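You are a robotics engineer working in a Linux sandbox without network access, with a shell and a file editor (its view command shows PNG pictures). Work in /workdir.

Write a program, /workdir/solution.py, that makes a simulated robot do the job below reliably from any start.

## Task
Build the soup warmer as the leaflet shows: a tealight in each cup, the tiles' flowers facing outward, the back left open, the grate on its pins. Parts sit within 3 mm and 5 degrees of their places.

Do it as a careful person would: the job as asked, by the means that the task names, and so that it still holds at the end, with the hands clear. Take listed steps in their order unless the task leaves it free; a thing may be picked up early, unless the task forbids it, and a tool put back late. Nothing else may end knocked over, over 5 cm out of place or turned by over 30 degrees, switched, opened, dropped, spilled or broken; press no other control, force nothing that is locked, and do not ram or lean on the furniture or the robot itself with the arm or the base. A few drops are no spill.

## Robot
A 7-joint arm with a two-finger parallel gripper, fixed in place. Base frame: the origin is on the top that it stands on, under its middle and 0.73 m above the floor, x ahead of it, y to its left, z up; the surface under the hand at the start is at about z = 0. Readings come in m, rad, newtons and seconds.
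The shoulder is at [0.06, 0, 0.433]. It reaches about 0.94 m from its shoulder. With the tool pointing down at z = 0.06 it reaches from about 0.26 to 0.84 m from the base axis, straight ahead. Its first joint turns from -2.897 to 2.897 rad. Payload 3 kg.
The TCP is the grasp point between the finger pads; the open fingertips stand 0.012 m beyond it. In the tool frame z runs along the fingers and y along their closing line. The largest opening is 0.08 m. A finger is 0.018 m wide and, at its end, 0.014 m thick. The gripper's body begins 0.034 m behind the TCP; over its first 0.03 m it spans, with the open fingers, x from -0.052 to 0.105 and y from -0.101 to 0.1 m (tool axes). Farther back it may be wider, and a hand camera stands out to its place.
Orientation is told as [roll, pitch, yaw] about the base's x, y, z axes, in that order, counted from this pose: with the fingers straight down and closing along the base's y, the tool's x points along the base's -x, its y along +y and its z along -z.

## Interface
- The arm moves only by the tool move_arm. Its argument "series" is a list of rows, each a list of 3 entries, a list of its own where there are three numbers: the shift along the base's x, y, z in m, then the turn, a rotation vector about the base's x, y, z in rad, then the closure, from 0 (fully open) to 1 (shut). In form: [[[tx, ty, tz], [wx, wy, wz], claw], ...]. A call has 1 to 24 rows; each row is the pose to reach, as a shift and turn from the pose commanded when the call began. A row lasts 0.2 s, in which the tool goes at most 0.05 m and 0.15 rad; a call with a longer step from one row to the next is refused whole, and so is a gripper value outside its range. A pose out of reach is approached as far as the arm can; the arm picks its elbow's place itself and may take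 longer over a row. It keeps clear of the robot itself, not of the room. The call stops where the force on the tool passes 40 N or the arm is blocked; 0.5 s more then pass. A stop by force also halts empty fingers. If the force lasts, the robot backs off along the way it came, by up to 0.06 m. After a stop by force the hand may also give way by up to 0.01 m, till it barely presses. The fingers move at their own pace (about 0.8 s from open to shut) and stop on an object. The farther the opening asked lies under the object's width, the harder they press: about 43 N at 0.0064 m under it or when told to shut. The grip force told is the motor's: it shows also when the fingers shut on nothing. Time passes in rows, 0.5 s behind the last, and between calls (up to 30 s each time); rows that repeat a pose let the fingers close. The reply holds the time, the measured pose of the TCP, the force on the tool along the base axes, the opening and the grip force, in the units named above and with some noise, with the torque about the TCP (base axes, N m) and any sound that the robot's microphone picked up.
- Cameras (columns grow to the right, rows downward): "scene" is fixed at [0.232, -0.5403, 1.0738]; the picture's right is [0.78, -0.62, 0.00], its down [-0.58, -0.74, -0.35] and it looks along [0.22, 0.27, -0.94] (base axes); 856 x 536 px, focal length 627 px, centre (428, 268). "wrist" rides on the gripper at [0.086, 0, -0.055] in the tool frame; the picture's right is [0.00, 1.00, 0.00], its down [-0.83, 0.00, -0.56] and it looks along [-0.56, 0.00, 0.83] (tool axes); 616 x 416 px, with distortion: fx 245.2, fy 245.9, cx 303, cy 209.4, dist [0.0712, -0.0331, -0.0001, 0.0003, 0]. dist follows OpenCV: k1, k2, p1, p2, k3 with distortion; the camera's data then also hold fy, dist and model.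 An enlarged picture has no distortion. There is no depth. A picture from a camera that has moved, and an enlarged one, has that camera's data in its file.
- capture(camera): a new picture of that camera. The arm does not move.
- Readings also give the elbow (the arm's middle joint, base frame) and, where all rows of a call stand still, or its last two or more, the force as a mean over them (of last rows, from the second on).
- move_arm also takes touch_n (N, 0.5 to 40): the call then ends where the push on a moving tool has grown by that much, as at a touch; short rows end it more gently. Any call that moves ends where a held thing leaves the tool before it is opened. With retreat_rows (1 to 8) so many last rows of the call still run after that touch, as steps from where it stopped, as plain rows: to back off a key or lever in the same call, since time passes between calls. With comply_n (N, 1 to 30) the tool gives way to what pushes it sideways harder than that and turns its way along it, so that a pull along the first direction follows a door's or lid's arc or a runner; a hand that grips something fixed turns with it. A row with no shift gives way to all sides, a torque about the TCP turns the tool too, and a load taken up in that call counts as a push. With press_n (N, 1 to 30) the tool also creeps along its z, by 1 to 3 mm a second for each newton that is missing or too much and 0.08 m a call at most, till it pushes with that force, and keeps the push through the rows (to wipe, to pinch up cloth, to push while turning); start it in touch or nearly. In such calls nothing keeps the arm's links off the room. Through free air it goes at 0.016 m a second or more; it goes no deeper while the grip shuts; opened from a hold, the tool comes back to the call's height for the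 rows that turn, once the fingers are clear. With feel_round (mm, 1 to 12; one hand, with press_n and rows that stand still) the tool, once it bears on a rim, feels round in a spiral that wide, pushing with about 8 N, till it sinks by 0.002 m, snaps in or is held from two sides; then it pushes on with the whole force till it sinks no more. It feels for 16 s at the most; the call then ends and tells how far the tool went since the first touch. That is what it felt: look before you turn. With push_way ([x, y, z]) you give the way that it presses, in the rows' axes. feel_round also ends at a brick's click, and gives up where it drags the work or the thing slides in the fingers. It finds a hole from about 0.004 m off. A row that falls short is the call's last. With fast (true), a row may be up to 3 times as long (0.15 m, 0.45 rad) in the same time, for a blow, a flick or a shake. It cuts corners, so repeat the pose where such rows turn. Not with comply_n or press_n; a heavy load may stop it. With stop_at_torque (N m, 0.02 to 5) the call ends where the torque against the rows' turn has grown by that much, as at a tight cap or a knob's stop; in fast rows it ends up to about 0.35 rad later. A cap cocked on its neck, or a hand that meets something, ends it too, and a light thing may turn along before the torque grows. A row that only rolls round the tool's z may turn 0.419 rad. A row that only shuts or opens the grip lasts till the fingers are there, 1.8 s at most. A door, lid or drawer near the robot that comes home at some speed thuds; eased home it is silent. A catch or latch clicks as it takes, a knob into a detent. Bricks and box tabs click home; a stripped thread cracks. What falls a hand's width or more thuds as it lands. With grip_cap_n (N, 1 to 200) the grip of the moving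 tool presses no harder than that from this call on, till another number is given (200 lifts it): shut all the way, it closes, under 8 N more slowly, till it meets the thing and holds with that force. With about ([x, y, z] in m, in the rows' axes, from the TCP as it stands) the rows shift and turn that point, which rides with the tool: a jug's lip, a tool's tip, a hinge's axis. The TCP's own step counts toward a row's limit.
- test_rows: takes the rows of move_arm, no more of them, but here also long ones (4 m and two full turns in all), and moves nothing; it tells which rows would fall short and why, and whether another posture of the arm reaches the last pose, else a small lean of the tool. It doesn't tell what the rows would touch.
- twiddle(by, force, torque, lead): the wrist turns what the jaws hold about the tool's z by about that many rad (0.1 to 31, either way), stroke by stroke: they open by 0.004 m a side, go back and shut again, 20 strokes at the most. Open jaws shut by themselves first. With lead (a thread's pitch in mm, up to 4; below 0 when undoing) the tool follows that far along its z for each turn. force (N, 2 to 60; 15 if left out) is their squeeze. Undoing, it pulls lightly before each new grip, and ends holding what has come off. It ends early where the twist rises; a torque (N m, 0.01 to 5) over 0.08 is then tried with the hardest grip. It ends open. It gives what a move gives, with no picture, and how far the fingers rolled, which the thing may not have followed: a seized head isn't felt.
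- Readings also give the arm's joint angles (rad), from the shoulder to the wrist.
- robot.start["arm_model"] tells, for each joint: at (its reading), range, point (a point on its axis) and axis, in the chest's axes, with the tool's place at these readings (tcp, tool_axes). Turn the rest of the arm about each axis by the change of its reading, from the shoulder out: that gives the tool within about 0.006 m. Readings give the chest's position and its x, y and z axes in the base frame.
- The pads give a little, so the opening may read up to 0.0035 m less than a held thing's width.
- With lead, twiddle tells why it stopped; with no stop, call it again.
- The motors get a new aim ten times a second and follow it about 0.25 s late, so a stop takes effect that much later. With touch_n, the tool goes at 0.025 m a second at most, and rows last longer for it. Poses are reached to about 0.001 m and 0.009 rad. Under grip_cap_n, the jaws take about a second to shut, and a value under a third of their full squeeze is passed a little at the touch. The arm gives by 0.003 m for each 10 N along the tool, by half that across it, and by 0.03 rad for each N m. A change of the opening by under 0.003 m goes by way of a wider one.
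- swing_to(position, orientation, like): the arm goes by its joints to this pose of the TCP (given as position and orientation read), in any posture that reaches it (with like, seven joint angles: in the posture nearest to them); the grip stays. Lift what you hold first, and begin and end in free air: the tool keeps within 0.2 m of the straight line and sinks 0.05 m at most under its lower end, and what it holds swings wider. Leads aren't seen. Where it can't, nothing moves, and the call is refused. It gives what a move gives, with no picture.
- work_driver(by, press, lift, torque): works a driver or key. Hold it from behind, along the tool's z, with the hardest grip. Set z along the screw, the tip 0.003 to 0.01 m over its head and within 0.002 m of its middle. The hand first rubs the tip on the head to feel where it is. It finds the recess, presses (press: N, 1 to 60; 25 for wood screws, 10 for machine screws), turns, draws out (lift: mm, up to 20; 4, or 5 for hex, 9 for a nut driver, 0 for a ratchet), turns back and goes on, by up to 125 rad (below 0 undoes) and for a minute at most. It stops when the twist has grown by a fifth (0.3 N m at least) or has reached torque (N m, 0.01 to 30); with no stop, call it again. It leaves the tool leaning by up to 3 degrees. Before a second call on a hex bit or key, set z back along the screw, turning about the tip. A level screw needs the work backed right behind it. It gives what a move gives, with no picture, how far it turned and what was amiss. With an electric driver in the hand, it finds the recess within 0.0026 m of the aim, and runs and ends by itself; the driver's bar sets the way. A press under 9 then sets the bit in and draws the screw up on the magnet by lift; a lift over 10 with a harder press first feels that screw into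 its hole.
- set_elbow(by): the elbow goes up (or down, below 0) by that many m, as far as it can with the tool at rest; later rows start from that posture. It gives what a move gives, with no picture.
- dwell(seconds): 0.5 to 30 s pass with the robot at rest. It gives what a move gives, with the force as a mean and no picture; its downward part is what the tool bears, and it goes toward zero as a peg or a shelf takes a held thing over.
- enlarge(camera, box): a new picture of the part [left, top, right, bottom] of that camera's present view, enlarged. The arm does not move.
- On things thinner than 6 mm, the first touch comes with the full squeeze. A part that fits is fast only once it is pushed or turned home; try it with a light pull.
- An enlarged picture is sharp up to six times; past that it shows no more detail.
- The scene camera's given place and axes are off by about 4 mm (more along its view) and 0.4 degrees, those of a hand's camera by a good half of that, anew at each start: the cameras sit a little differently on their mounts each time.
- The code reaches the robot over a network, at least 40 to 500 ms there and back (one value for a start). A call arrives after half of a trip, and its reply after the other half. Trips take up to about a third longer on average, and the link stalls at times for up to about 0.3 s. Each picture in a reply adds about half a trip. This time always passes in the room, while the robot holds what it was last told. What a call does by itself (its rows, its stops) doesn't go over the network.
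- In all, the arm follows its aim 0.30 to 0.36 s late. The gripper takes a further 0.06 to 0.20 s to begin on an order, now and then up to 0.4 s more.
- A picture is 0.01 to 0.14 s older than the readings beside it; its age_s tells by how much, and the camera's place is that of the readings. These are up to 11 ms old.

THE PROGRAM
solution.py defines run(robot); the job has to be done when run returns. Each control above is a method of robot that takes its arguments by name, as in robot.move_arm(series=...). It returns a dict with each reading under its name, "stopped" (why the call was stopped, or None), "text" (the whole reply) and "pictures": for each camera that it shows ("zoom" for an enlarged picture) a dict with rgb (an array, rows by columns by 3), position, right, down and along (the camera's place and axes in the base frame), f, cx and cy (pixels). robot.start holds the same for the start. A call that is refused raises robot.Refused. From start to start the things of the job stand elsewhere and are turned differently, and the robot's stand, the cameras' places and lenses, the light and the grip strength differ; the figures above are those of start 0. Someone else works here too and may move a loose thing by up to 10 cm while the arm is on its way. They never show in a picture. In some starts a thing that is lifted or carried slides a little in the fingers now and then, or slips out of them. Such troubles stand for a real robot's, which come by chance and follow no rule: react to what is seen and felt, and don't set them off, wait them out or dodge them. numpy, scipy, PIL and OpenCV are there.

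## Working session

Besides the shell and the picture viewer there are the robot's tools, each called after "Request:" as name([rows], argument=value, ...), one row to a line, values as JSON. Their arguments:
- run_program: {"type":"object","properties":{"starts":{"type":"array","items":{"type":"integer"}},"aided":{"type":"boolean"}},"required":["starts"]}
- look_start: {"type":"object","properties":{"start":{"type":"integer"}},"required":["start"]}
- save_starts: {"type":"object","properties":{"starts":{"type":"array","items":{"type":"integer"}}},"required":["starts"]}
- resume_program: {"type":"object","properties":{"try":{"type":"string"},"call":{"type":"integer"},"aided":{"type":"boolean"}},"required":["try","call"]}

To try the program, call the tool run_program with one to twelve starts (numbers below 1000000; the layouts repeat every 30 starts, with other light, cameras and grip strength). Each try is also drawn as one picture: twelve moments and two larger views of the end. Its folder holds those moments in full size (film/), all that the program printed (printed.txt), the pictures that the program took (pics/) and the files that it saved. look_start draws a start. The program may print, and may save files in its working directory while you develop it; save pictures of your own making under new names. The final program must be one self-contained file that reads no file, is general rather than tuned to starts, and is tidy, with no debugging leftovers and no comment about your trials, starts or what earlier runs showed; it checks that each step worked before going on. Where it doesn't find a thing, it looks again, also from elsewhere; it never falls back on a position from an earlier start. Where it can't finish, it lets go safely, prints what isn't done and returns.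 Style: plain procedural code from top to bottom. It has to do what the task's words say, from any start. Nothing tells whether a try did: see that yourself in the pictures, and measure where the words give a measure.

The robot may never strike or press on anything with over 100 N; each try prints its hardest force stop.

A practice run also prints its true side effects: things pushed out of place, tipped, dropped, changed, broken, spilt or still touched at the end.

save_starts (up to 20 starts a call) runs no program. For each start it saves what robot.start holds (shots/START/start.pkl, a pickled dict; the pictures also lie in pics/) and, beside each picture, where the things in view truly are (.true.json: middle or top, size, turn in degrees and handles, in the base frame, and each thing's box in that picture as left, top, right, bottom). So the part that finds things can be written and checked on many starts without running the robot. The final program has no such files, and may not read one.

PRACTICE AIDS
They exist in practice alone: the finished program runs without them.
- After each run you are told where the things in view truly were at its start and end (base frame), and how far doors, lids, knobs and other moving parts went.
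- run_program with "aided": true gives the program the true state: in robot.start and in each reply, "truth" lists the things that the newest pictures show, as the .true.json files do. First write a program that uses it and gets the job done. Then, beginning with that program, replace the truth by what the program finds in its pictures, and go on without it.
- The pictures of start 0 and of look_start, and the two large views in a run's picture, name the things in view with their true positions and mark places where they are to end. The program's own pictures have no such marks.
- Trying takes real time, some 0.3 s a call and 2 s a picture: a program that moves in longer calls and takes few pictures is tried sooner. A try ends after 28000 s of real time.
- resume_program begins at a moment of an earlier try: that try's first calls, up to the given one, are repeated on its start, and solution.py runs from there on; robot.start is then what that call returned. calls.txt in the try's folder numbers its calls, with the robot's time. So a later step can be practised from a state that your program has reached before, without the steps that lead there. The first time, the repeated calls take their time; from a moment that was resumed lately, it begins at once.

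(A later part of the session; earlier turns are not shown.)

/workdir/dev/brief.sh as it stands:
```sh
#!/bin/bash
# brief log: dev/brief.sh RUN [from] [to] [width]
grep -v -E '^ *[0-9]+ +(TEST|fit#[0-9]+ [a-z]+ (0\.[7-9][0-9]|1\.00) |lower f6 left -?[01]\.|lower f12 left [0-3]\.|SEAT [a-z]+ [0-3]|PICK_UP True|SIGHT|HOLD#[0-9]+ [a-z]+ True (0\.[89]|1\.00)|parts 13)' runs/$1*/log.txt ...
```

```bash
cd /workdir && grep -h "^115 " runs/012_start54/log.txt | cut -c1-500; grep -h -m1 REFUSED runs/012_start54/log.txt | cut -c225-;  grep -h -m1 REFUSED runs/012_start47/log.txt | cut -c225-; echo; dev/brief.sh 012_start40 230 | head -42; echo; dev/brief.sh 012_start46 215 | head -40
```

```text
115 MOVE {'press_n': 5, 'push_way': [0, 0, -1]} z34.9 F [-0.3, -0.6, 0.7] T [-0.01, 0.03, 0.03] gap 0.0001 stops so far: 1, the hardest at 40 N / stopped in row 3: the force on the tool passed its limit at 40 N (the readings are from after the stop)
 it found no way there; nothing moved
it found no way there; nothing moved

230 CHOOSE tile cost 0.5 part (755.1 -199.9 33.0 y-45.2 t0.1) hand (755.9 -200.7 48.9 y-45.2 t11.9) -> (291.6 -218.3 62.9 y-46.4 t12.0) 
244 MOVE {'touch_n': 12} z62.3 F [-0.3, 0.2, 0.1] gap 0.0036 stopped in row 11: touch
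246 CHOOSE tile cost 30.0 part (787.5 -167.8 31.0 y-45.0 t0.3) hand (787.5 -167.9 47.0 y-45.0 t0.3) -> (532.0 -42.0 41.0 y-5.1 t0.0) SPOT
252 SET_DOWN
257 MOVE {'touch_n': 4} z40.7 F [-0.3, 1.3, 0.1] gap 0.0036 stopped in row 18: touch
257 lower f4 left 16.5 off [ 0.5 -1.5] 0.0
258 CHOOSE tile cost 32.1 part (532.5 -42.4 25.6 y-4.5 t0.6) hand (533.3 -42.4 41.5 y-4.5 t6.6) -> (532.6 -42.1 41.0 y-5.1 t6.0) SPOT
266 SET_DOWN
275 MOVE {'touch_n': 4} z43.8 F [1.8, 0.1, 0.7] gap 0.0035 stopped in row 17: touch
275 lower f4 left 17.7 off [-0.5 1. ] 0.2
276 CHOOSE tile cost 34.1 part (532.4 -41.1 25.3 y-5.2 t0.3) hand (532.3 -41.1 41.3 y174.8 t0.3) -> (532.0 -42.0 41.0 y174.9 t0.0) SPOT
284 SET_DOWN
293 MOVE {'touch_n': 4} z41.3 F [-0.2, 0.0, 0.2] gap 0.0038 stopped in row 20: touch
293 lower f4 left 14.4 off [0.8 0.2] 0.2
294 CHOOSE tile cost 36.5 part (532.8 -42.8 25.5 y-4.8 t0.6) hand (533.0 -42.9 41.5 y175.2 t0.6) -> (532.0 -42.0 41.0 y-5.1 t0.0) SPOT
300 SET_DOWN
309 MOVE {'touch_n': 4} z40.7 F [-0.7, -0.4, 0.7] gap 0.0039 stopped in row 18: touch
309 lower f4 left 16.7 off [-0.1 1. ] 0.1
310 CHOOSE tile cost 38.5 part (531.1 -41.9 25.1 y174.9 t0.1) hand (531.7 -42.0 41.1 y174.9 t5.9) -> (532.6 -42.1 41.0 y174.9 t6.0) SPOT
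317 SET_DOWN
322 MOVE {'touch_n': 4} z43.3 F [-0.5, 0.8, 1.0] gap 0.0036 stopped in row 18: touch
322 lower f4 left 14.0 off [ 1.4 -1.4] 0.1
323 CHOOSE tile cost 40.8 part (532.7 -41.3 25.0 y175.2 t0.3) hand (531.4 -41.3 40.9 y175.2 t12.0) -> (530.8 -41.9 40.9 y174.9 t12.0) SPOT
331 SET_DOWN
340 MOVE {'touch_n': 4} z41.4 F [-0.6, -0.2, 0.9] gap 0.0034 stopped in row 19: touch
340 lower f4 left 15.7 off [ 0.4 -0.7] 0.2
341 CHOOSE tile cost 42.2 part (532.9 -42.5 25.3 y174.7 t0.3) hand (532.4 -42.5 41.2 y174.7 t5.8) -> (532.6 -42.1 41.0 y-5.1 t6.0) SPOT
346 lower f6 left 2.0 off [0.73 0.6 ] 0.3
347 SET_DOWN
356 MOVE {'touch_n': 4} z44.1 F [-0.5, 0.2, -0.4] gap 0.0032 stopped in row 18: touch
356 lower f4 left 16.9 off [1.2 0.6] 0.1
357 CHOOSE tile cost 44.0 part (531.9 -42.4 25.3 y-4.9 t0.3) hand (532.5 -42.5 41.2 y-4.9 t5.8) -> (532.6 -42.1 41.0 y-5.1 t6.0) SPOT
365 SET_DOWN
370 MOVE {'touch_n': 4} z43.9 F [0.4, 0.0, 0.1] gap 0.0035 stopped in row 17: touch
370 lower f4 left 18.4 off [-1.3 -0.2] 0.2
371 CHOOSE tile cost 46.3 part (531.4 -42.6 25.3 y-5.1 t0.6) hand (531.4 -42.8 41.3 y-5.1 t0.6) -> (532.0 -42.0 41.0 y174.9 t0.0) SPOT
377 SET_DOWN
386 MOVE {'touch_n': 4} z43.9 F [0.3, -0.3, 0.5] gap 0.0038 stopped in row 17: touch
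386 lower f4 left 19.4 off [ 0.1 -1. ] 0.1
387 CHOOSE tile cost 48.3 part (532.0 -43.1 25.2 y175.1 t0.2) hand (532.1 -43.2 41.2 y-4.9 t0.2) -> (532.0 -42.0 41.0 y-5.1 t0.0) SPOT
394 SET_DOWN
403 MOVE {'touch_n': 4} z44.4 F [0.6, -1.0, -0.2] gap 0.0033 stopped in row 17: touch

219 MOVE {} z142.1 F [0.2, -0.7, -0.1] gap 0.0 stopped: the held thing left the tool
219 POSTURE [-0.34 1.06 -0.05 1.18 0.01 0.81 0.42] [-0.52 0.47 0.12 2.25 0.12 0.39 -1.32]
219 TRAVEL failed (562.1 -208.9 157.0 y45.1 t6.0) (780.1 -287.3 142.1 y-45.0 t5.9)
219 LOSE tile (779.8 -287.0 126.9 y-45.0 t0.1)
220 LOOK_AROUND [ 779.78 -286.98]
224 DISCOVER tile [222, 224] [] doubts [[0.81, -0.25]]
224 LOOK_AROUND [ 812.83 -255.8 ]
228 SURVEY
231 REFUSED swing_to {'position': [-0.008160628407926127, 0.29205428926345856, 0.42], 'orientation': [0.0, 0.30000000000000004, 3.0], 'like': [1.8616439764392314, -0.7032246365910334, 0.08511786672944
231 TRAVEL failed (-8.2 292.1 420.0 y171.9 t17.2) (486.6 398.0 419.4 y117.0 t4.5)
244 LOOK_AROUND [ 813.44 -254.91]
251 LOOK_AROUND [-82. 244.]
251 LOOK_FROM failed
251 LOOK_FROM failed
251 CHOOSE tile cost 0.2 part (813.4 -254.9 32.2 y-44.8 t0.5) hand (812.4 -254.2 48.1 y-44.8 t12.0) -> (561.6 -209.4 62.9 y45.1 t12.0) 
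267 CHOOSE tile None
267 SURVEY
284 CHOOSE tile None
284 SURVEY
298 LOOK_AROUND [-92. 246.]
298 LOOK_FROM failed
298 LOOK_FROM failed
298 CHOOSE tile None
299 END cpu 116 t 613
```

```bash
cd /workdir && wc -l src/*.py && ls dev runs | head -80
```

```text
  249 src/1_geometry.py
  508 src/2_vision.py
  243 src/3_arm.py
  135 src/4_plan.py
  345 src/5_job.py
 1480 total
dev:
base0.py
brief.sh
build.sh
col.py
dbg.py
e1.py
e2.py
e3.py
e4.py
holds.py
k18.npy
k18b.npy
lib.py
m18.pkl
meas.py
meas2.py
meas3.py
mont.py
t1.py
t2.py
t3.py
t4.py
t5.py
t6.py
t7.py
t8.py
t9.py
tplan.py
tsurvey.py
tworld.py

runs:
002_start1
004_start6
005_start18
007_start0
008_start12
008_start13
008_start14
008_start17
008_start21
008_start24
008_start9
009_start9
010_start0
010_start10
010_start13
010_start17
011_start0
012_start31
012_start38
012_start40
012_start43
012_start46
012_start47
012_start49
012_start54
```

```bash
cd /workdir && cat src/1_geometry.py src/2_vision.py
```

```text
"""Builds the soup warmer: cups, tealights, posts, tiles, grate, in the leaflet's order.

Parts are found by their colours in the hand camera's pictures and measured by fitting their
edges. Each is looked at again before it is gripped, in the fingers before it is put in, and in
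its place afterwards. Lengths are in metres, and poses are 4 x 4 matrices. A part's frame is at its
middle; the hand's frame is at the TCP, with z toward the wrist and x away from the camera.
"""
import cv2
import numpy as np
from scipy import ndimage
from scipy.spatial.transform import Rotation

MM = 0.001
DEG = np.pi / 180
world = {}


# ---------------------------------------------------------------- poses

def frame(place=(0, 0, 0), yaw=0.0, pitch=0.0, roll=0.0):
    pose = np.eye(4)
    pose[:3, :3] = Rotation.from_euler("xyz", [roll, pitch, yaw]).as_matrix()
    pose[:3, 3] = place
    return pose


def nudge(step):
    """The pose made of a shift and a rotation vector."""
    pose = np.eye(4)
    pose[:3, :3] = Rotation.from_rotvec(step[3:6]).as_matrix()
    pose[:3, 3] = step[:3]
    return pose


def shifted(pose, x=0.0, y=0.0, z=0.0):
    moved = pose.copy()
    moved[..., :3, 3] += (x, y, z)
    return moved


def turned(pose, turn):
    """A pose turned on the spot by a rotation vector in the base axes."""
    moved = pose.copy()
    moved[:3, :3] = Rotation.from_rotvec(turn).as_matrix() @ pose[:3, :3]
    return moved


def difference(target, pose):
    """The shift and the rotation vector, in the base axes, that lead from pose to target."""
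    turn = Rotation.from_matrix(target[:3, :3] @ pose[:3, :3].T).as_rotvec()
    return target[:3, 3] - pose[:3, 3], turn


def apply(pose, points):
    return np.asarray(points) @ pose[:3, :3].T + pose[:3, 3]


def heading(pose):
    return np.arctan2(-pose[..., 0, 1], pose[..., 1, 1])


def tilt(pose):
    return np.arccos(np.clip(pose[..., 2, 2], -1, 1))


def apart(first, second):
    return np.linalg.norm(first[:3, 3] - second[:3, 3])


def askew(first, second):
    return np.linalg.norm(difference(first, second)[1])


def unit(vectors):
    return vectors / (np.linalg.norm(vectors, axis=-1, keepdims=True) + 1e-12)


inv = np.linalg.inv


# ---------------------------------------------------------------- shapes (given in mm)

def box(x, y, z):
    """A solid: its middle, its half sizes and whether it is round."""
    spans = np.array([x, y, z], float) * MM
    return spans.mean(1), np.abs(spans[:, 1] - spans[:, 0]) / 2, False


def cylinder(radius, z):
    return box((-radius, radius), (-radius, radius), z)[:2] + (True,)


def ring(count):
    angles = np.arange(count) * 2 * np.pi / count
    return np.c_[np.cos(angles), np.sin(angles), np.zeros(count)]


def corners(solid):
    middle, half, is_round = solid
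    plan = ring(16) if is_round else np.array([[1, 1, 0], [-1, 1, 0], [-1, -1, 0], [1, -1, 0]])
    return middle + half * np.vstack([plan + [0, 0, 1], plan - [0, 0, 1]])


def within(solids, points):
    inside = np.zeros(len(points), bool)
    for middle, half, is_round in solids:
        local = np.abs(points - middle) / half
        inside |= (local < 1).all(1) & (not is_round or np.hypot(local[:, 0], local[:, 1]) < 1)
    return inside


def edge_samples(points, tangents, first, second, bevel):
    """Rows of point, tangent, the normals of the two faces that meet there, and edge radius."""
    columns = np.broadcast_arrays(points, tangents, first, second)
    return np.c_[np.hstack(columns), np.full(len(points), bevel * MM)]


def circle_edges(middle, radius, count, up=1, side=1, bevel=0.0):
    """The rim of a round body (side 1), or a line on a flat face (side 0)."""
    out, face = ring(count), np.array([0.0, 0.0, up])
    return edge_samples((np.array(middle) + radius * out) * MM, np.cross(face, out), face,
                        out if side else face, bevel)


def rectangle_edges(middle, half, spacing):
    """The outline of a rectangle on a face that looks up."""
    points = corners((np.array(middle) * MM, np.array([*half, 0]) * MM, False))[:4]
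    lines = []
    for start, end in zip(points, np.roll(points, 1, 0)):
        count = max(2, round(np.linalg.norm(end - start) / MM / spacing))
        along = (np.arange(count)[:, None] + 1) / (count + 1)
        lines.append(edge_samples(start + along * (end - start), unit(end - start),
                                  [0, 0, 1], [0, 0, 1], 0))
    return np.vstack(lines)


def box_edges(solids, spacing, bevel):
    """The outer edges of a body made of boxes."""
    lines, axes = [], np.eye(3)
    for middle, half, _ in solids:
        for axis in range(3):
            count = max(3, round(2 * half[axis] / MM / spacing))
            along = (2 * (np.arange(count)[:, None] + 1) / (count + 1) - 1) * axes[axis]
            for first in (axes[axis - 1], -axes[axis - 1]):
                for second in (axes[axis - 2], -axes[axis - 2]):
                    points = middle + half * (along + first + second)
                    seam = within(solids, points + 0.1 * MM * (first - second))
                    seam |= within(solids, points + 0.1 * MM * (second - first))
                    lines.append(edge_samples(points, axes[axis], first, second, bevel)[~seam])
    return np.vstack(lines)


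def posed_edges(pose, edges):
    directions = edges[:, 3:12].reshape(-1, 3) @ pose[:3, :3].T
    return np.c_[apply(pose, edges[:, :3]), directions.reshape(-1, 9), edges[:, 12]]


SIGNS = [(-1, -1), (1, -1), (1, 1), (-1, 1)]
SOCKETS = [(65 * x, 65 * y) for x, y in SIGNS]
RECESSES = [(-28, 0), (28, 0)]
LABEL = (0, -75.6, 11.2)
FLOWERS = [(-31, 9), (0, 13), (31, 9)]
TILE_FACE = frame((0, -2 * MM, 0), roll=90 * DEG)

BASE = [box((-82.5, 82.5), (-82.5, 82.5), (-11, 11))]
CUP = [cylinder(22.2, (-9, 9))]
TEALIGHT = [cylinder(19, (-8, 8))]
POST = [box((2.5 * x, 10 * x), (2.5 * y, 10 * y), (-25.5, 28.5)) for x, y in SIGNS] + [
    box((-5, 5), (-5, 5), (-25.5, 28.5)), box((-7, 7), (-7, 7), (-35.3, -25.5)),
    cylinder(3.5, (28.5, 36.5))]
TILE = [box((-59.5, 59.5), (-2, 2), (-25, 25))]
GRATE = [box(x, (-57, 57), (-4.5, 4.5)) for x in ((-74, -57), (-36, -28), (-4, 4), (28, 36), (57, 74))] + [
    box((-74, 74), (57 * side, 74 * side), (-4.5, 4.5)) for side in (-1, 1)]

# For each kind: its solids, half size, edges, colour, the patches that show this colour, how many
# turns about its z look alike, and how many the kit holds.
KINDS = {
    "base": dict(
        solids=BASE, half=(82.5, 82.5, 11), colour="slate", alike=4, count=1,
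        patches=[corners(BASE[0])[:4]],
        edges=np.vstack([box_edges(BASE, 7, 0.7), rectangle_edges(LABEL, (25.2, 4.6), 5)]
                        + [rectangle_edges((x, y, 10.8), (7.4, 7.4), 3) for x, y in SOCKETS])),
    "cup": dict(
        solids=CUP, half=(22.2, 22.2, 9), colour="gold", alike=24, count=2,
        patches=[corners(CUP[0])],
        edges=np.vstack([circle_edges((0, 0, 9), 22.2, 60, bevel=0.3),
                         circle_edges((0, 0, -7.5), 22.2, 60, up=-1, bevel=0.3)])),
    "tealight": dict(
        solids=TEALIGHT, half=(19, 19, 8), colour="white", alike=24, count=2,
        patches=[corners(TEALIGHT[0])[:16]],
        edges=np.vstack([circle_edges((0, 0, 8), 19, 60, bevel=0.3),
                         circle_edges((0, 0, -8), 19, 40, up=-1, bevel=0.8)])),
    "post": dict(
        solids=POST, half=(10, 10, 36.5), colour="copper", alike=4, count=4,
        patches=[corners(solid) for solid in POST],
        edges=box_edges(POST[:-1], 2.5, 0.3)),
    "tile": dict(
        solids=TILE, half=(59.5, 2, 25), colour="pink", alike=1, count=3,
        patches=[apply(TILE_FACE, (ring(12) * radius + [x, 0, 0]) * MM) for x, radius in FLOWERS],
        edges=np.vstack([box_edges(TILE, 2.5, 0.3)] + [
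            posed_edges(TILE_FACE, circle_edges((x, 0, 0), 0.33 * radius, 12, side=0))
            for x, radius in FLOWERS])),
    "grate": dict(
        solids=GRATE, half=(74, 74, 4.5), colour="black", alike=2, count=1,
        patches=[corners(solid) for solid in GRATE],
        edges=box_edges(GRATE, 5, 0.3)),
}
ROUND = ("cup", "tealight")

# Where the parts belong, in the frame of the base and in the leaflet's order.
SLOTS = {
    "cup": [frame((x * MM, y * MM, 15.5 * MM)) for x, y in RECESSES],
    "tealight": [frame((x * MM, y * MM, 24 * MM)) for x, y in RECESSES],
    "post": [frame((x * MM, y * MM, 36.5 * MM)) for x, y in SOCKETS],
    "tile": [frame(yaw=yaw * DEG) @ frame((0, -65 * MM, 36 * MM)) for yaw in (0, 90, -90)],
    "grate": [frame((0, 0, 69.5 * MM))],
}


def extent(kind, margin=0.0):
    return corners((0, np.array(KINDS[kind]["half"]) * MM + margin, kind in ROUND))


def alike(kind, pose):
    count = KINDS[kind]["alike"]
    return [pose @ frame(yaw=k * 2 * np.pi / count) for k in range(count)]


def height_under(kind, pose):
    """How far a part reaches below its middle."""
    half, up = np.array(KINDS[kind]["half"]) * MM, np.abs(pose[2, :3])
    if kind in ROUND:
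        return half[0] * np.hypot(up[0], up[1]) + half[2] * up[2]
    return half @ up


def finger_solids(gap):
    inner = gap / MM / 2
    return [box((-width, width), (side * inner, side * (inner + thickness)), z)
            for side in (-1, 1)
            for width, thickness, z in ((9, 14.5, (-12, 6)), (10, 21, (6, 20)), (11, 27, (20, 36)))]


HAND = [box((-19, 19), (-103, 103), (34, 44)), box((-24, 24), (-103, 103), (44, 60)),
        box((-32, 32), (-103, 103), (60, 105)), box((30, 54), (-24, 24), (45, 88)),
        box((-105, -75), (-20, 20), (48, 66)), box((-113, -30), (-20, 20), (64, 98)),
        cylinder(48, (105, 200))]
PLINTH = box((-195, 153), (-136, 216), (0, 101))
ROBOT = [box((-195, 153), (-136, 216), (68, 101)), box((-70, 160), (-100, 100), (101, 330))]


# ---------------------------------------------------------------- pictures

def given_camera(picture):
    pose = np.eye(4)
    pose[:3] = np.array([picture[key] for key in ("right", "down", "along", "position")]).T
    pose[:3, :3] = Rotation.from_matrix(pose[:3, :3]).as_matrix()
    return pose


def learn_lens(picture):
    world["lens"] = dict(f=picture["f"], centre=np.array([picture["cx"], picture["cy"]]),
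                         size=np.array(picture["rgb"].shape[1::-1]),
                         hand_in_camera=inv(given_camera(picture)) @ world["hand"])


def make_view(picture):
    """A picture without distortion, with its camera's pose and the pixels that show the table."""
    rgb, f, centre = picture["rgb"], picture["f"], np.array([picture["cx"], picture["cy"]]) - 0.5
    covered = np.zeros(rgb.shape[:2], np.uint8)
    if "dist" in picture:
        lens = np.array([[f, 0, centre[0]], [0, picture["fy"], centre[1]], [0, 0, 1]])
        plain = np.array([[f, 0, centre[0]], [0, f, centre[1]], [0, 0, 1]])
        maps = cv2.initUndistortRectifyMap(lens, np.array(picture["dist"], float), None, plain,
                                           rgb.shape[1::-1], cv2.CV_32FC1)
        rgb = cv2.remap(rgb, *maps, cv2.INTER_CUBIC, borderMode=cv2.BORDER_REPLICATE)
        covered = cv2.remap(covered, *maps, cv2.INTER_NEAREST, borderValue=1)
    given = given_camera(picture)
    lab = cv2.cvtColor(rgb.astype(np.float32) / 255, cv2.COLOR_RGB2Lab)
    logs = np.log(cv2.GaussianBlur(rgb.astype(np.float32), (0, 0), 0.7) + 6)
    view = dict(given=given, f=f, centre=centre, size=np.array(rgb.shape[1::-1]), gap=world["gap"],
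                hand=given @ world["lens"]["hand_in_camera"], lab=cv2.GaussianBlur(lab, (0, 0), 0.8),
                tones=np.dstack([-np.diff(logs, axis=2), logs.mean(2)]))
    for solid in ROBOT:
        paint_solid(covered, view, np.eye(4), solid)
    view["inside"] = cv2.dilate(covered, np.ones((5, 5), np.uint8)) == 0
    for solid in finger_solids(view["gap"]) + HAND[:2]:
        paint_solid(covered, view, view["hand"], solid)
    if world["held"]:
        for solid in KINDS[world["held"]["kind"]]["solids"]:
            paint_solid(covered, view, world["held"]["pose"], solid)
    view["open"] = cv2.dilate(covered, np.ones((7, 7), np.uint8)) == 0
    return view


def camera_of(view):
    return view["given"] @ world["mount"]


def project(view, points, camera=None):
    camera = camera_of(view) if camera is None else camera
    local = (np.asarray(points) - camera[:3, 3]) @ camera[:3, :3]
    return view["centre"] + view["f"] * local[..., :2] / np.maximum(local[..., 2:], MM)


def pixels_per_metre(view, point):
    camera = camera_of(view)
    return view["f"] / max((point - camera[:3, 3]) @ camera[:3, 2], MM)


def paint(image, points, value):
    hull = cv2.convexHull(np.round(np.clip(points, -1e4, 1e4) * 16).astype(np.int32))
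    cv2.fillConvexPoly(image, hull, value, cv2.LINE_8, 4)


def paint_solid(image, view, pose, solid):
    """Paints what a solid covers in a picture; what lies behind the camera is cut off."""
    camera, points = camera_of(view), apply(pose, corners(solid))
    depth = (points - camera[:3, 3]) @ camera[:3, 2] - 20 * MM
    front, back = depth > 0, depth <= 0
    if front.any():
        share = depth[front, None] / (depth[front, None] - depth[back])
        cuts = points[front, None] + share[..., None] * (points[back] - points[front, None])
        paint(image, project(view, np.vstack([points[front], cuts.reshape(-1, 3)])), 1)


def sample(image, pixels):
    """The image's values at these pixels (rows by columns by 2), 0 outside it."""
    pixels = np.clip(pixels, -1e4, 1e4).astype(np.float32)
    return cv2.remap(image.astype(np.float32, copy=False), pixels, None, cv2.INTER_LINEAR)


def shows(view, colour):
    """Where a picture shows a colour. Colours are told by how they differ from the table's."""
    red, yellow, light = np.moveaxis(view["tones"] - world["wood"], 2, 0)
    rules = {
        "wood": lambda: (np.abs(red) < 0.06) & (np.abs(yellow) < 0.11),
        "foreign": lambda: ~rules["wood"]() & ~rules["blue"](),
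        "blue": lambda: (red < -0.225) & (yellow < -0.25) & (light > -1.2),
        "slate": lambda: (np.abs(red + 0.18) < 0.045) & (np.abs(yellow + 0.33) < 0.07) & (light > -1.1),
        "white": lambda: (np.abs(red + 0.12) < 0.055) & (np.abs(yellow + 0.21) < 0.07) & (light > -0.4),
        "black": lambda: (light < -0.95) & (yellow < -0.12) & (red < 0.05),
        "copper": lambda: (red - 0.45 * yellow > 0.13) & (yellow > -0.15) & (red > 0.1),
        "gold": lambda: (yellow - 1.6 * red > 0.22) & (yellow > -0.1),
        "pink": lambda: (red > 0.08) & (yellow < -0.25),
    }
    return rules[colour]() & view["open"]


# ---------------------------------------------------------------- the map of the table

CELL = 2 * MM
MAP_CORNER = np.array([-0.25, -0.85])
MAP_POINTS = MAP_CORNER + CELL * np.dstack(np.meshgrid(np.arange(700), np.arange(850)))


def cells(points):
    return (np.asarray(points)[..., :2] - MAP_CORNER) / CELL


def lookup(grid, points):
    index = np.rint(cells(points)).astype(int)
    return grid[np.clip(index[..., 1], 0, grid.shape[0] - 1), np.clip(index[..., 0], 0, grid.shape[1] - 1)]
< truncated lines 364-473 >
...dges = posed_edges(pose, model["edges"])
    points, tangents, first, second, bevel = np.split(edges, [3, 6, 9, 12], axis=1)
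    sight = unit(eye - points)
    facing = np.c_[(first * sight).sum(1), (second * sight).sum(1)]
    flat = (first * second).sum(1) > 0.5
    outline = (facing.min(1) < 0.03) | flat
    across = unit(np.cross(tangents, sight))
    across *= np.sign((across * (first + second)).sum(1))[:, None]
    shown = points + bevel * (np.where(outline[:, None], across, unit(first + second)) - first - second)
    pixels = project(view, shown)
    keep = (facing.max(1) > np.where(flat, 0.3, 0.02)) & ((pixels > 6) & (pixels < view["size"] - 7)).all(1)
    keep &= (np.abs((tangents * sight).sum(1)) < 0.95) & (sample(view["inside"], pixels[None])[0] > 0.99)
    if part["kind"] in ("base", "grate"):
        keep &= outline
    probe = points + 0.4 * MM * (first + second)
    keep &= ~hidden(probe, eye, pose, model["solids"])
    keep &= ~hidden(probe + 0.5 * MM * sight, eye, view["hand"], finger_solids(view["gap"] + MM) + HAND[:1])
    for other in world["parts"]:
        if other is not part and apart(other["pose"], pose) < 0.2:
            keep &= ~hidden(probe, eye, other["pose"], KINDS[other["kind"]]["solids"])
    back = inv(pose)
    return apply(back, shown[keep]), tangents[keep] @ back[:3, :3].T, outline[keep]


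def match_edges(view, points, tangents, reach):
    """For each sample the clearest edge within reach across it: its pixel, normal and strength."""
    pixels = project(view, points)
    along = unit(project(view, points + 0.1 * MM * tangents) - pixels)
    normal = along[:, ::-1] * [-1, 1]
    steps = np.arange(-np.ceil(reach) - 1, np.ceil(reach) + 1.1, 0.5)
    line = pixels[:, None] + steps[:, None] * normal[:, None]
    profile = sum(sample(view["lab"], line + k * along[:, None]) for k in (-1.5, 0, 1.5)) / 3
    slope = np.linalg.norm((profile[:, 2:] - profile[:, :-2]) * [1, 1.6, 1.6], axis=2)
    before, here, after = slope[:, :-2], slope[:, 1:-1], slope[:, 2:]
    peaks = np.where((here >= before) & (here >= after), here, 0)
    best = np.argmax(peaks * np.exp(-(steps[2:-2] / reach) ** 2), axis=1)
    before, here, after, strength = (a[np.arange(len(best)), best] for a in (before, here, after, peaks))
    offset = steps[2:-2][best] + 0.25 * np.clip((before - after) / (before - 2 * here + after - 1e-9), -1, 1)
    return pixels + offset[:, None] * normal, normal, strength


def fit(part, views, pose, sigma, reach=3 * MM, pivot=None):
    """Moves a pose until the part's edges meet those in the pictures.

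    sigma tells how far it may be off, along and about the axes of pivot; with six more entries the
    camera's mount is fitted too. Gives the pose and the share of its outline that is seen there.
    """
    pivot = frame(pose[:3, 3]) if pivot is None else pivot
    local, mount, sigma = inv(pivot) @ pose, world["mount"], np.array(sigma)
    step, share = np.zeros(len(sigma)), 0.0

    def current(step):
        return pivot @ nudge(step) @ local, mount @ nudge(step[6:]) if len(step) > 6 else mount

    def misses(step):
        pose, seat = current(step)
        return np.concatenate([((project(view, apply(pose, points), view["given"] @ seat) - pixels) * normal).sum(1)
                               for view, points, pixels, normal, *_ in matches])

    for stage, shrink in enumerate((1, 1, 0.6, 0.35, 0.2, 0.1, 0.1)):
        pose, world["mount"] = current(step)
        if stage in (0, 2, 5):
            edges = [visible_edges(part, pose, view) for view in views]
        matches = []
        for view, (points, tangents, outline) in zip(views, edges):
            if len(points):
                scale = pixels_per_metre(view, pose[:3, 3])
                span = max(2.0, shrink * reach * scale, 0.5 * MM * scale)
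                pixels, normal, strength = match_edges(view, apply(pose, points), tangents @ pose[:3, :3].T, span)
                worth = 40 / max(len(points), 50) / (0.7 ** 2 + (0.2 * MM * scale) ** 2)
                trust = worth * np.clip(strength / 3 - 0.2, 0, 1) * np.where(outline, 1, 0.3)
                matches.append((view, points, pixels, normal, strength, outline, trust,
                                np.full(len(points), span)))
        if not matches:
            break
        strength, outline, trust, span = map(np.concatenate, list(zip(*matches))[4:])
        miss = misses(step)
        slopes = np.array([misses(step + 1e-5 * axis) - miss for axis in np.eye(len(step))]).T / 1e-5
        change = np.zeros(len(step))
        for _ in range(5):
            weight = trust / (1 + ((miss + slopes @ change) / (0.25 * span)) ** 2)
            normal_matrix = slopes.T @ (weight[:, None] * slopes) + np.diag(sigma ** -2.0)
            change = -np.linalg.solve(normal_matrix, slopes.T @ (weight * miss) + step / sigma ** 2)
        step = step + change
        good = (np.abs(miss + slopes @ change) < 0.5 * span) & (strength > 1.5)
        share = good[outline].sum() / max(outline.sum(), 25)
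    pose, world["mount"] = current(step)
    return pose, share


def colour_share(part, views, pose, colours=None):
    """The share of a part's place in the pictures that shows its colour, or nan if out of sight."""
    kind, found, total, whole = part["kind"], 0, 0, 0
    for view in views:
        eye, place = camera_of(view)[:3, 3], np.zeros(view["open"].shape, np.uint8)
        pixels = project(view, apply(pose, np.vstack(KINDS[kind]["patches"])))
        if ((pixels > 0) & (pixels < view["size"])).all(1).mean() < 0.5 or not draw_patches(place, kind, pose, view):
            continue
        whole += place.sum()
        for other in world["parts"]:
            nearer = np.linalg.norm(other["pose"][:3, 3] - eye) < np.linalg.norm(pose[:3, 3] - eye)
            if nearer and other is not part and other["kind"] in ("post", "tile") and apart(other["pose"], pose) > 15 * MM:
                paint(place, project(view, apply(other["pose"], extent(other["kind"]))), 0)
        place = view["open"] & (place > 0)
        found += np.any([shows(view, colour) for colour in colours or [KINDS[kind]["colour"]]], axis=0)[place].sum()
        total += place.sum()
    return found / total if total > 0.3 * whole else np.nan


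def draw_patches(image, kind, pose, view, scale=1.0, corner=0.0):
    """Paints the part's coloured patches; a tile has them on one side only."""
    if kind == "tile" and unit(pose[:3, 3] - camera_of(view)[:3, 3]) @ pose[:3, 1] < 0.15:
        return False
    for patch in KINDS[kind]["patches"]:
        paint(image, (project(view, apply(pose, patch)) - corner) * scale, 1)
    return True


def resting_poses(kind):
    """The ways a part may rest, with its middle over the origin."""
    turn = {"cup": 1, "tealight": 1}.get(kind, 360 // KINDS[kind]["alike"])
    poses = [frame(yaw=yaw * DEG) for yaw in range(0, turn, 10)]
    if kind == "post":
        poses += [frame(yaw=yaw * DEG, pitch=90 * DEG) for yaw in range(0, 360, 10)]
    lift = 8 * MM if kind == "grate" else 0
    return [shifted(pose, z=height_under(kind, pose) + lift) for pose in poses]


def ground_height(kind, place):
    """The height of the table, the mat or the base, whichever a part at this place lies on."""
    for part in parts_of("base") if kind != "base" else ():
        if within(BASE, apply(inv(part["pose"]), [[*place[:2], 11 * MM]]))[0]:
            return 22 * MM
    return lookup(world["ground"], place)


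def match_colour(kind, views, near, radius):
    """Poses within a radius of a place whose patches cover the part's colour, the best first."""
    ground = np.array([near[0], near[1], ground_height(kind, near)])
    size = max(KINDS[kind]["half"]) * MM
    grain = max(size / 30, 1.2 * MM)
    shifts = np.arange(-radius, radius + grain, grain)
    shifts = np.dstack([*np.meshgrid(shifts, shifts), np.zeros((len(shifts), len(shifts)))])
    poses = [shifted(pose, *ground) for pose in resting_poses(kind)]
    scores = np.zeros((len(poses), *shifts.shape[:2]))
    half, wide = int(1.6 * size / grain), int((1.6 * size + 1.6 * radius) / grain)
    for view in views:
        evidence = (2.0 * shows(view, KINDS[kind]["colour"]) - view["open"]).astype(np.float32)
        scale = 1 / (grain * pixels_per_metre(view, ground))
        anchor = project(view, ground + [0, 0, 20 * MM])
        offsets = np.dstack(np.meshgrid(*[np.arange(-wide, wide + 1)] * 2))
        window = sample(evidence, anchor + offsets / scale)
        if window.max() <= 0:
            continue
        for pose, score in zip(poses, scores):
            template = np.zeros((2 * half + 1,) * 2, np.float32)
            if draw_patches(template, kind, pose, view, scale, anchor - half / scale):
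                moves = (project(view, pose[:3, 3] + shifts) - project(view, pose[:3, 3])) * scale
                score += sample(cv2.matchTemplate(window, template, cv2.TM_CCORR), moves + wide - half)
    scores[:, np.linalg.norm(shifts, axis=2) > radius] = 0
    best = scores.reshape(len(poses), -1)
    return [shifted(poses[k], *shifts.reshape(-1, 3)[best[k].argmax()])
            for k in np.argsort(-best.max(1)) if best[k].max() > 0.7 * max(best.max(), 1)]


def locate(part, views, near, radius):
    """Finds a resting part near a place. Gives its pose, or None."""
    kind, results = part["kind"], []
    guesses = match_colour(kind, views, near, radius)[:1]
    if guesses:
        guesses = match_colour(kind, views, guesses[0][:3, 3], 8 * MM)[:2]
    if guesses and kind == "post" and tilt(guesses[0]) > 1:
        guesses.append(guesses[0] @ frame(pitch=np.pi))
    if guesses and kind == "base":
        guesses = [label_in_front(part, views, fit_resting(part, views, guesses[0], 8 * MM)[0])]
    elif kind != "base" and parts_of("base"):
        guesses += [pose for pose in seats(kind).values() if np.linalg.norm(pose[:2, 3] - near[:2]) < radius]
    for guess in guesses:
        pose, share = fit_resting(part, views, guess)
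        if share > (0.25 if kind == "base" else 0.55) and colour_share(part, views, pose) > 0.45:
            results.append((share, pose))
    return max(results, key=lambda result: result[0])[1] if results else None


def fit_resting(part, views, pose, reach=4 * MM):
    """Fits a part that rests on something; a round one may lean on the edge of a mat."""
    kind, several = part["kind"], len(views) > 1
    uneven = np.ptp(lookup(world["ground"], pose[:3, 3] + 28 * MM * ring(12))) > 0
    lean = 0.05 * DEG if kind == "base" else 4 * DEG if kind in ROUND and uneven else 0.5 * DEG
    rise = 0.05 * MM if kind == "base" else 2 * MM if several else 0.7 * MM
    return fit(part, views, pose, [reach, reach, rise, lean, lean, 1e-4 if kind in ROUND else 6 * DEG], reach)


def label_in_front(part, views, pose):
    """The base's pose, turned by right angles so that its front is where the label shows."""
    label = np.array([[[x, LABEL[1] + y, LABEL[2]] for x in range(-24, 25, 4)] for y in (-3, 0, 3)]) * MM
    poses = alike("base", pose)
    scores = [sum(sample(shows(view, "gold"), project(view, apply(pose, label))).sum() for view in views)
              - askew(pose, part.get("pose", pose)) for pose in poses]
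    return poses[np.argmax(scores)]


# ---------------------------------------------------------------- the list of parts

def parts_of(kind):
    return [part for part in world["parts"] if part["kind"] == kind]


def loose(kind):
    return [part for part in parts_of(kind) if part["slot"] is None and part is not world["held"]]


def missing(kind):
    return KINDS[kind]["count"] - len(parts_of(kind))


def base():
    return parts_of("base")[0]


def seats(kind):
    """The poses of the places that are still free for a kind, by their numbers."""
    taken = [part["slot"] for part in parts_of(kind)]
    return {slot: base()["pose"] @ pose for slot, pose in enumerate(SLOTS[kind]) if slot not in taken}


def take_seat(part):
    """Counts a part as built in if it was measured in a free place. Tells whether it was."""
    for slot, seat in seats(part["kind"]).items():
        skew = min(askew(part["pose"], pose) for pose in alike(part["kind"], seat))
        if apart(part["pose"], seat) < 2.5 * MM and (tilt(part["pose"]) if part["kind"] in ROUND else skew) < 4.5 * DEG:
            part.update(slot=slot, pose=seat)
    return part["slot"] is not None


def lose(part):
    """Strikes a part off the list, and notes where to look for it."""
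    world["parts"] = [other for other in world["parts"] if other is not part]
    world["lost"].append(part)


def unexplained(kind, views):
    """A map of how likely a part of this kind, other than the known ones, lies in each cell."""
    masks = []
    for view in views:
        known = np.zeros(view["open"].shape, np.uint8)
        for part in world["parts"]:
            if kind == "tile":
                if part["kind"] == "tile":
                    draw_patches(known, kind, part["pose"], view)
            elif part["kind"] in (kind, "tile", "grate"):
                for solid in KINDS[part["kind"]]["solids"]:
                    paint_solid(known, view, part["pose"], solid)
            elif part["kind"] == "base" and kind == "cup":
                paint_solid(known, view, part["pose"], box((-42, 42), (-84, -70), (-11, 11)))
        masks.append(shows(view, KINDS[kind]["colour"]) & (cv2.dilate(known, np.ones((5, 5), np.uint8)) == 0))
    height = {"tile": 33, "base": 22, "grate": 24, "tealight": 21}.get(kind, 15) * MM
    blur = {"base": 36, "grate": 36, "cup": 12, "tealight": 10}.get(kind, 6) * MM
    marked, seen = votes(views, masks, height)
    likely = marked / (seen + 0.3) * (3 if kind == "tile" else 1) * (world["tall"] == 0)
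    likely[(MAP_POINTS[..., 0] < -0.1) | (np.linalg.norm(MAP_POINTS, axis=2) > 0.98)] = 0
    paint(likely, cells(corners(PLINTH) * [0.9, 1.12, 1]), 0)
    return cv2.GaussianBlur(likely, (0, 0), blur / CELL)


def discover(kind, views):
    """Adds the missing parts of a kind that the pictures show. Gives the places that stay in doubt."""
    size, doubts = 14 * MM if kind == "tile" else max(KINDS[kind]["half"][0], 18) * MM, []
    likely, tried = None, np.zeros(MAP_POINTS.shape[:2], np.uint8)
    while views and missing(kind) and len(doubts) < 4:
        likely = (unexplained(kind, views) if likely is None else likely) * (1 - tried)
        if likely.max() < 0.15:
            break
        near = MAP_POINTS[np.unravel_index(likely.argmax(), likely.shape)]
        paint(tried, cells(near + 1.6 * size * ring(12)[:, :2]), 1)
        part = dict(kind=kind, slot=None, failures=0)
        part["pose"] = locate(part, views, near, max(size, 36 * MM))
        if part["pose"] is None or any(apart(part["pose"], other["pose"]) < 15 * MM for other in parts_of(kind)):
            doubts.append(near)
        else:
            world["parts"].append(part)
            likely = None
            if kind != "base":
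                take_seat(part)
    return doubts
```

```bash
cd /workdir && sed -n 108,228p src/2_vision.py
```

```text
def cells(points):
    return (np.asarray(points)[..., :2] - MAP_CORNER) / CELL


def lookup(grid, points):
    index = np.rint(cells(points)).astype(int)
    return grid[np.clip(index[..., 1], 0, grid.shape[0] - 1), np.clip(index[..., 0], 0, grid.shape[1] - 1)]


def disc(radius):
    size = 2 * round(radius / CELL) + 1
    return cv2.getStructuringElement(cv2.MORPH_ELLIPSE, (size, size))


def map_to_picture(view, height):
    """The homography from the cells of the map, at a height, to a picture's pixels."""
    lens = np.array([[view["f"], 0, view["centre"][0]], [0, view["f"], view["centre"][1]], [0, 0, 1]])
    plane = np.array([[CELL, 0, MAP_CORNER[0]], [0, CELL, MAP_CORNER[1]], [0, 0, height], [0, 0, 1]])
    return lens @ inv(camera_of(view))[:3] @ plane


def votes(views, masks, height):
    """For each cell of the map at a height: how many pictures mark it, and how many see it."""
    total = 0
    for view, mask in zip(views, masks):
        total += cv2.warpPerspective(np.dstack([mask, view["open"]]).astype(np.float32),
                                     map_to_picture(view, height), MAP_POINTS.shape[1::-1],
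                                     flags=cv2.INTER_LINEAR | cv2.WARP_INVERSE_MAP)
    return total[..., 0], total[..., 1]


def cover_tall_things(view):
    """Leaves out of a picture what may be the leaflet with its drawings, or lies off the table."""
    for height in np.arange(-10 * MM, min(0.28, camera_of(view)[2, 3] - 20 * MM), 30 * MM):
        view["open"] &= cv2.warpPerspective(world["tall"], map_to_picture(view, height), tuple(view["size"]),
                                            borderValue=1) < 0.1
    return view


def learn_wood(views):
    """The table's colour: the commonest warm one within the arm's reach."""
    ahead = MAP_POINTS[::5, ::5]
    ahead = ahead[(ahead[..., 0] > 0.2) & (np.linalg.norm(ahead, axis=2) < 0.8)]
    ahead = np.c_[ahead, np.zeros(len(ahead))][None]
    tones = np.vstack([sample(view["tones"], project(view, ahead))[sample(view["open"], project(view, ahead)) == 1]
                       for view in views])
    warmth = tones[:, 0] + tones[:, 1]
    wood = np.median(tones[warmth > np.percentile(warmth, 70)], axis=0)
    for _ in range(4):
        wood = np.median(tones[np.abs(tones[:, :2] - wood[:2]).max(1) < 0.05], axis=0)
    world["wood"] = wood


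def most(views, colours, height, radius):
    """The cells where most pictures show one of these colours, but for specks under a radius."""
    masks = [np.any([shows(view, colour) for colour in colours], axis=0) for view in views]
    marked, seen = votes(views, masks, height)
    return cv2.morphologyEx((marked > 0.5 * seen + 0.1).astype(np.uint8), cv2.MORPH_OPEN, disc(radius))


def outlines(grid):
    return sorted(cv2.findContours(grid, cv2.RETR_EXTERNAL, cv2.CHAIN_APPROX_SIMPLE)[0], key=cv2.contourArea)[::-1]


def map_mats(views):
    blue, mats = most(views, ["blue"], 8 * MM, 2 * MM), np.zeros(MAP_POINTS.shape[:2], np.uint8)
    near_blue = cv2.dilate(blue, disc(30 * MM)) & most(views, ["blue", "black"], 8 * MM, 0)
    joined = cv2.morphologyEx(blue | near_blue, cv2.MORPH_OPEN, disc(6 * MM))
    for outline in outlines(cv2.morphologyEx(joined, cv2.MORPH_CLOSE, disc(8 * MM)))[:2]:
        if cv2.contourArea(cv2.convexHull(outline)) * CELL ** 2 > 0.02:
            paint(mats, cv2.boxPoints(cv2.minAreaRect(outline)), 1)
    world["ground"] = mats * np.float32(8 * MM)


def map_holders(views):
    """The low wooden holders on the mats."""
    wood = most(views, ["wood"], 19 * MM, 0) & cv2.erode((world["ground"] > 0).astype(np.uint8), disc(8 * MM))
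    world["holders"] = cv2.dilate(wood, disc(2 * MM)) * np.float32(21 * MM)


def map_tall_things(views):
    """All that lies off the table, and whatever large thing stands on it, is kept clear of."""
    table = most(views, ["wood"], 0, 12 * MM) | (world["ground"] > 0)
    for part in parts_of("base"):
        paint(table, cells(apply(part["pose"], 1.3 * corners(BASE[0]))), 1)
    paint(table, cells(1.15 * corners(PLINTH)), 1)
    top = np.zeros_like(table)
    paint(top, outlines(cv2.morphologyEx(table, cv2.MORPH_CLOSE, disc(10 * MM)))[0][:, 0], 1)
    other = (1 - top) | ((1 - table) & most(views, ["foreign"], 0, 0))
    tall = cv2.morphologyEx(cv2.morphologyEx(other, cv2.MORPH_CLOSE, disc(4 * MM)), cv2.MORPH_OPEN, disc(50 * MM))
    world["tall"] = (cv2.dilate(tall, disc(22 * MM)) & other) * np.float32(0.28)


# ---------------------------------------------------------------- fitting a part to pictures

def hidden(points, eye, pose, solids):
    """Which points have one of these solids between them and the eye."""
    back = inv(pose)
    points, eye = apply(back, points), apply(back, eye)
    ray = eye - points + 1e-9
    covered = np.zeros(len(points), bool)
    for middle, half, is_round in solids:
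        start = points - middle
        low, high = (-half - start) / ray, (half - start) / ray
        near, far = np.minimum(low, high).max(1), np.maximum(low, high).min(1)
        if is_round:
            a, b = (ray[:, :2] ** 2).sum(1), (ray[:, :2] * start[:, :2]).sum(1)
            root = np.sqrt(np.maximum(b * b - a * ((start[:, :2] ** 2).sum(1) - half[0] ** 2), 0))
            near, far = np.maximum(near, (-b - root) / a), np.minimum(far, (root - b) / a)
        covered |= (near < far) & (far > 0) & (near < 1)
    return covered


def visible_edges(part, pose, view):
    """The edge samples that a picture should show: points and tangents, and which are outlines."""
    model, eye = KINDS[part["kind"]], camera_of(view)[:3, 3]
    edges = posed_edges(pose, model["edges"])
    points, tangents, first, second, bevel = np.split(edges, [3, 6, 9, 12], axis=1)
    sight = unit(eye - points)
    facing = np.c_[(first * sight).sum(1), (second * sight).sum(1)]
    flat = (first * second).sum(1) > 0.5
```

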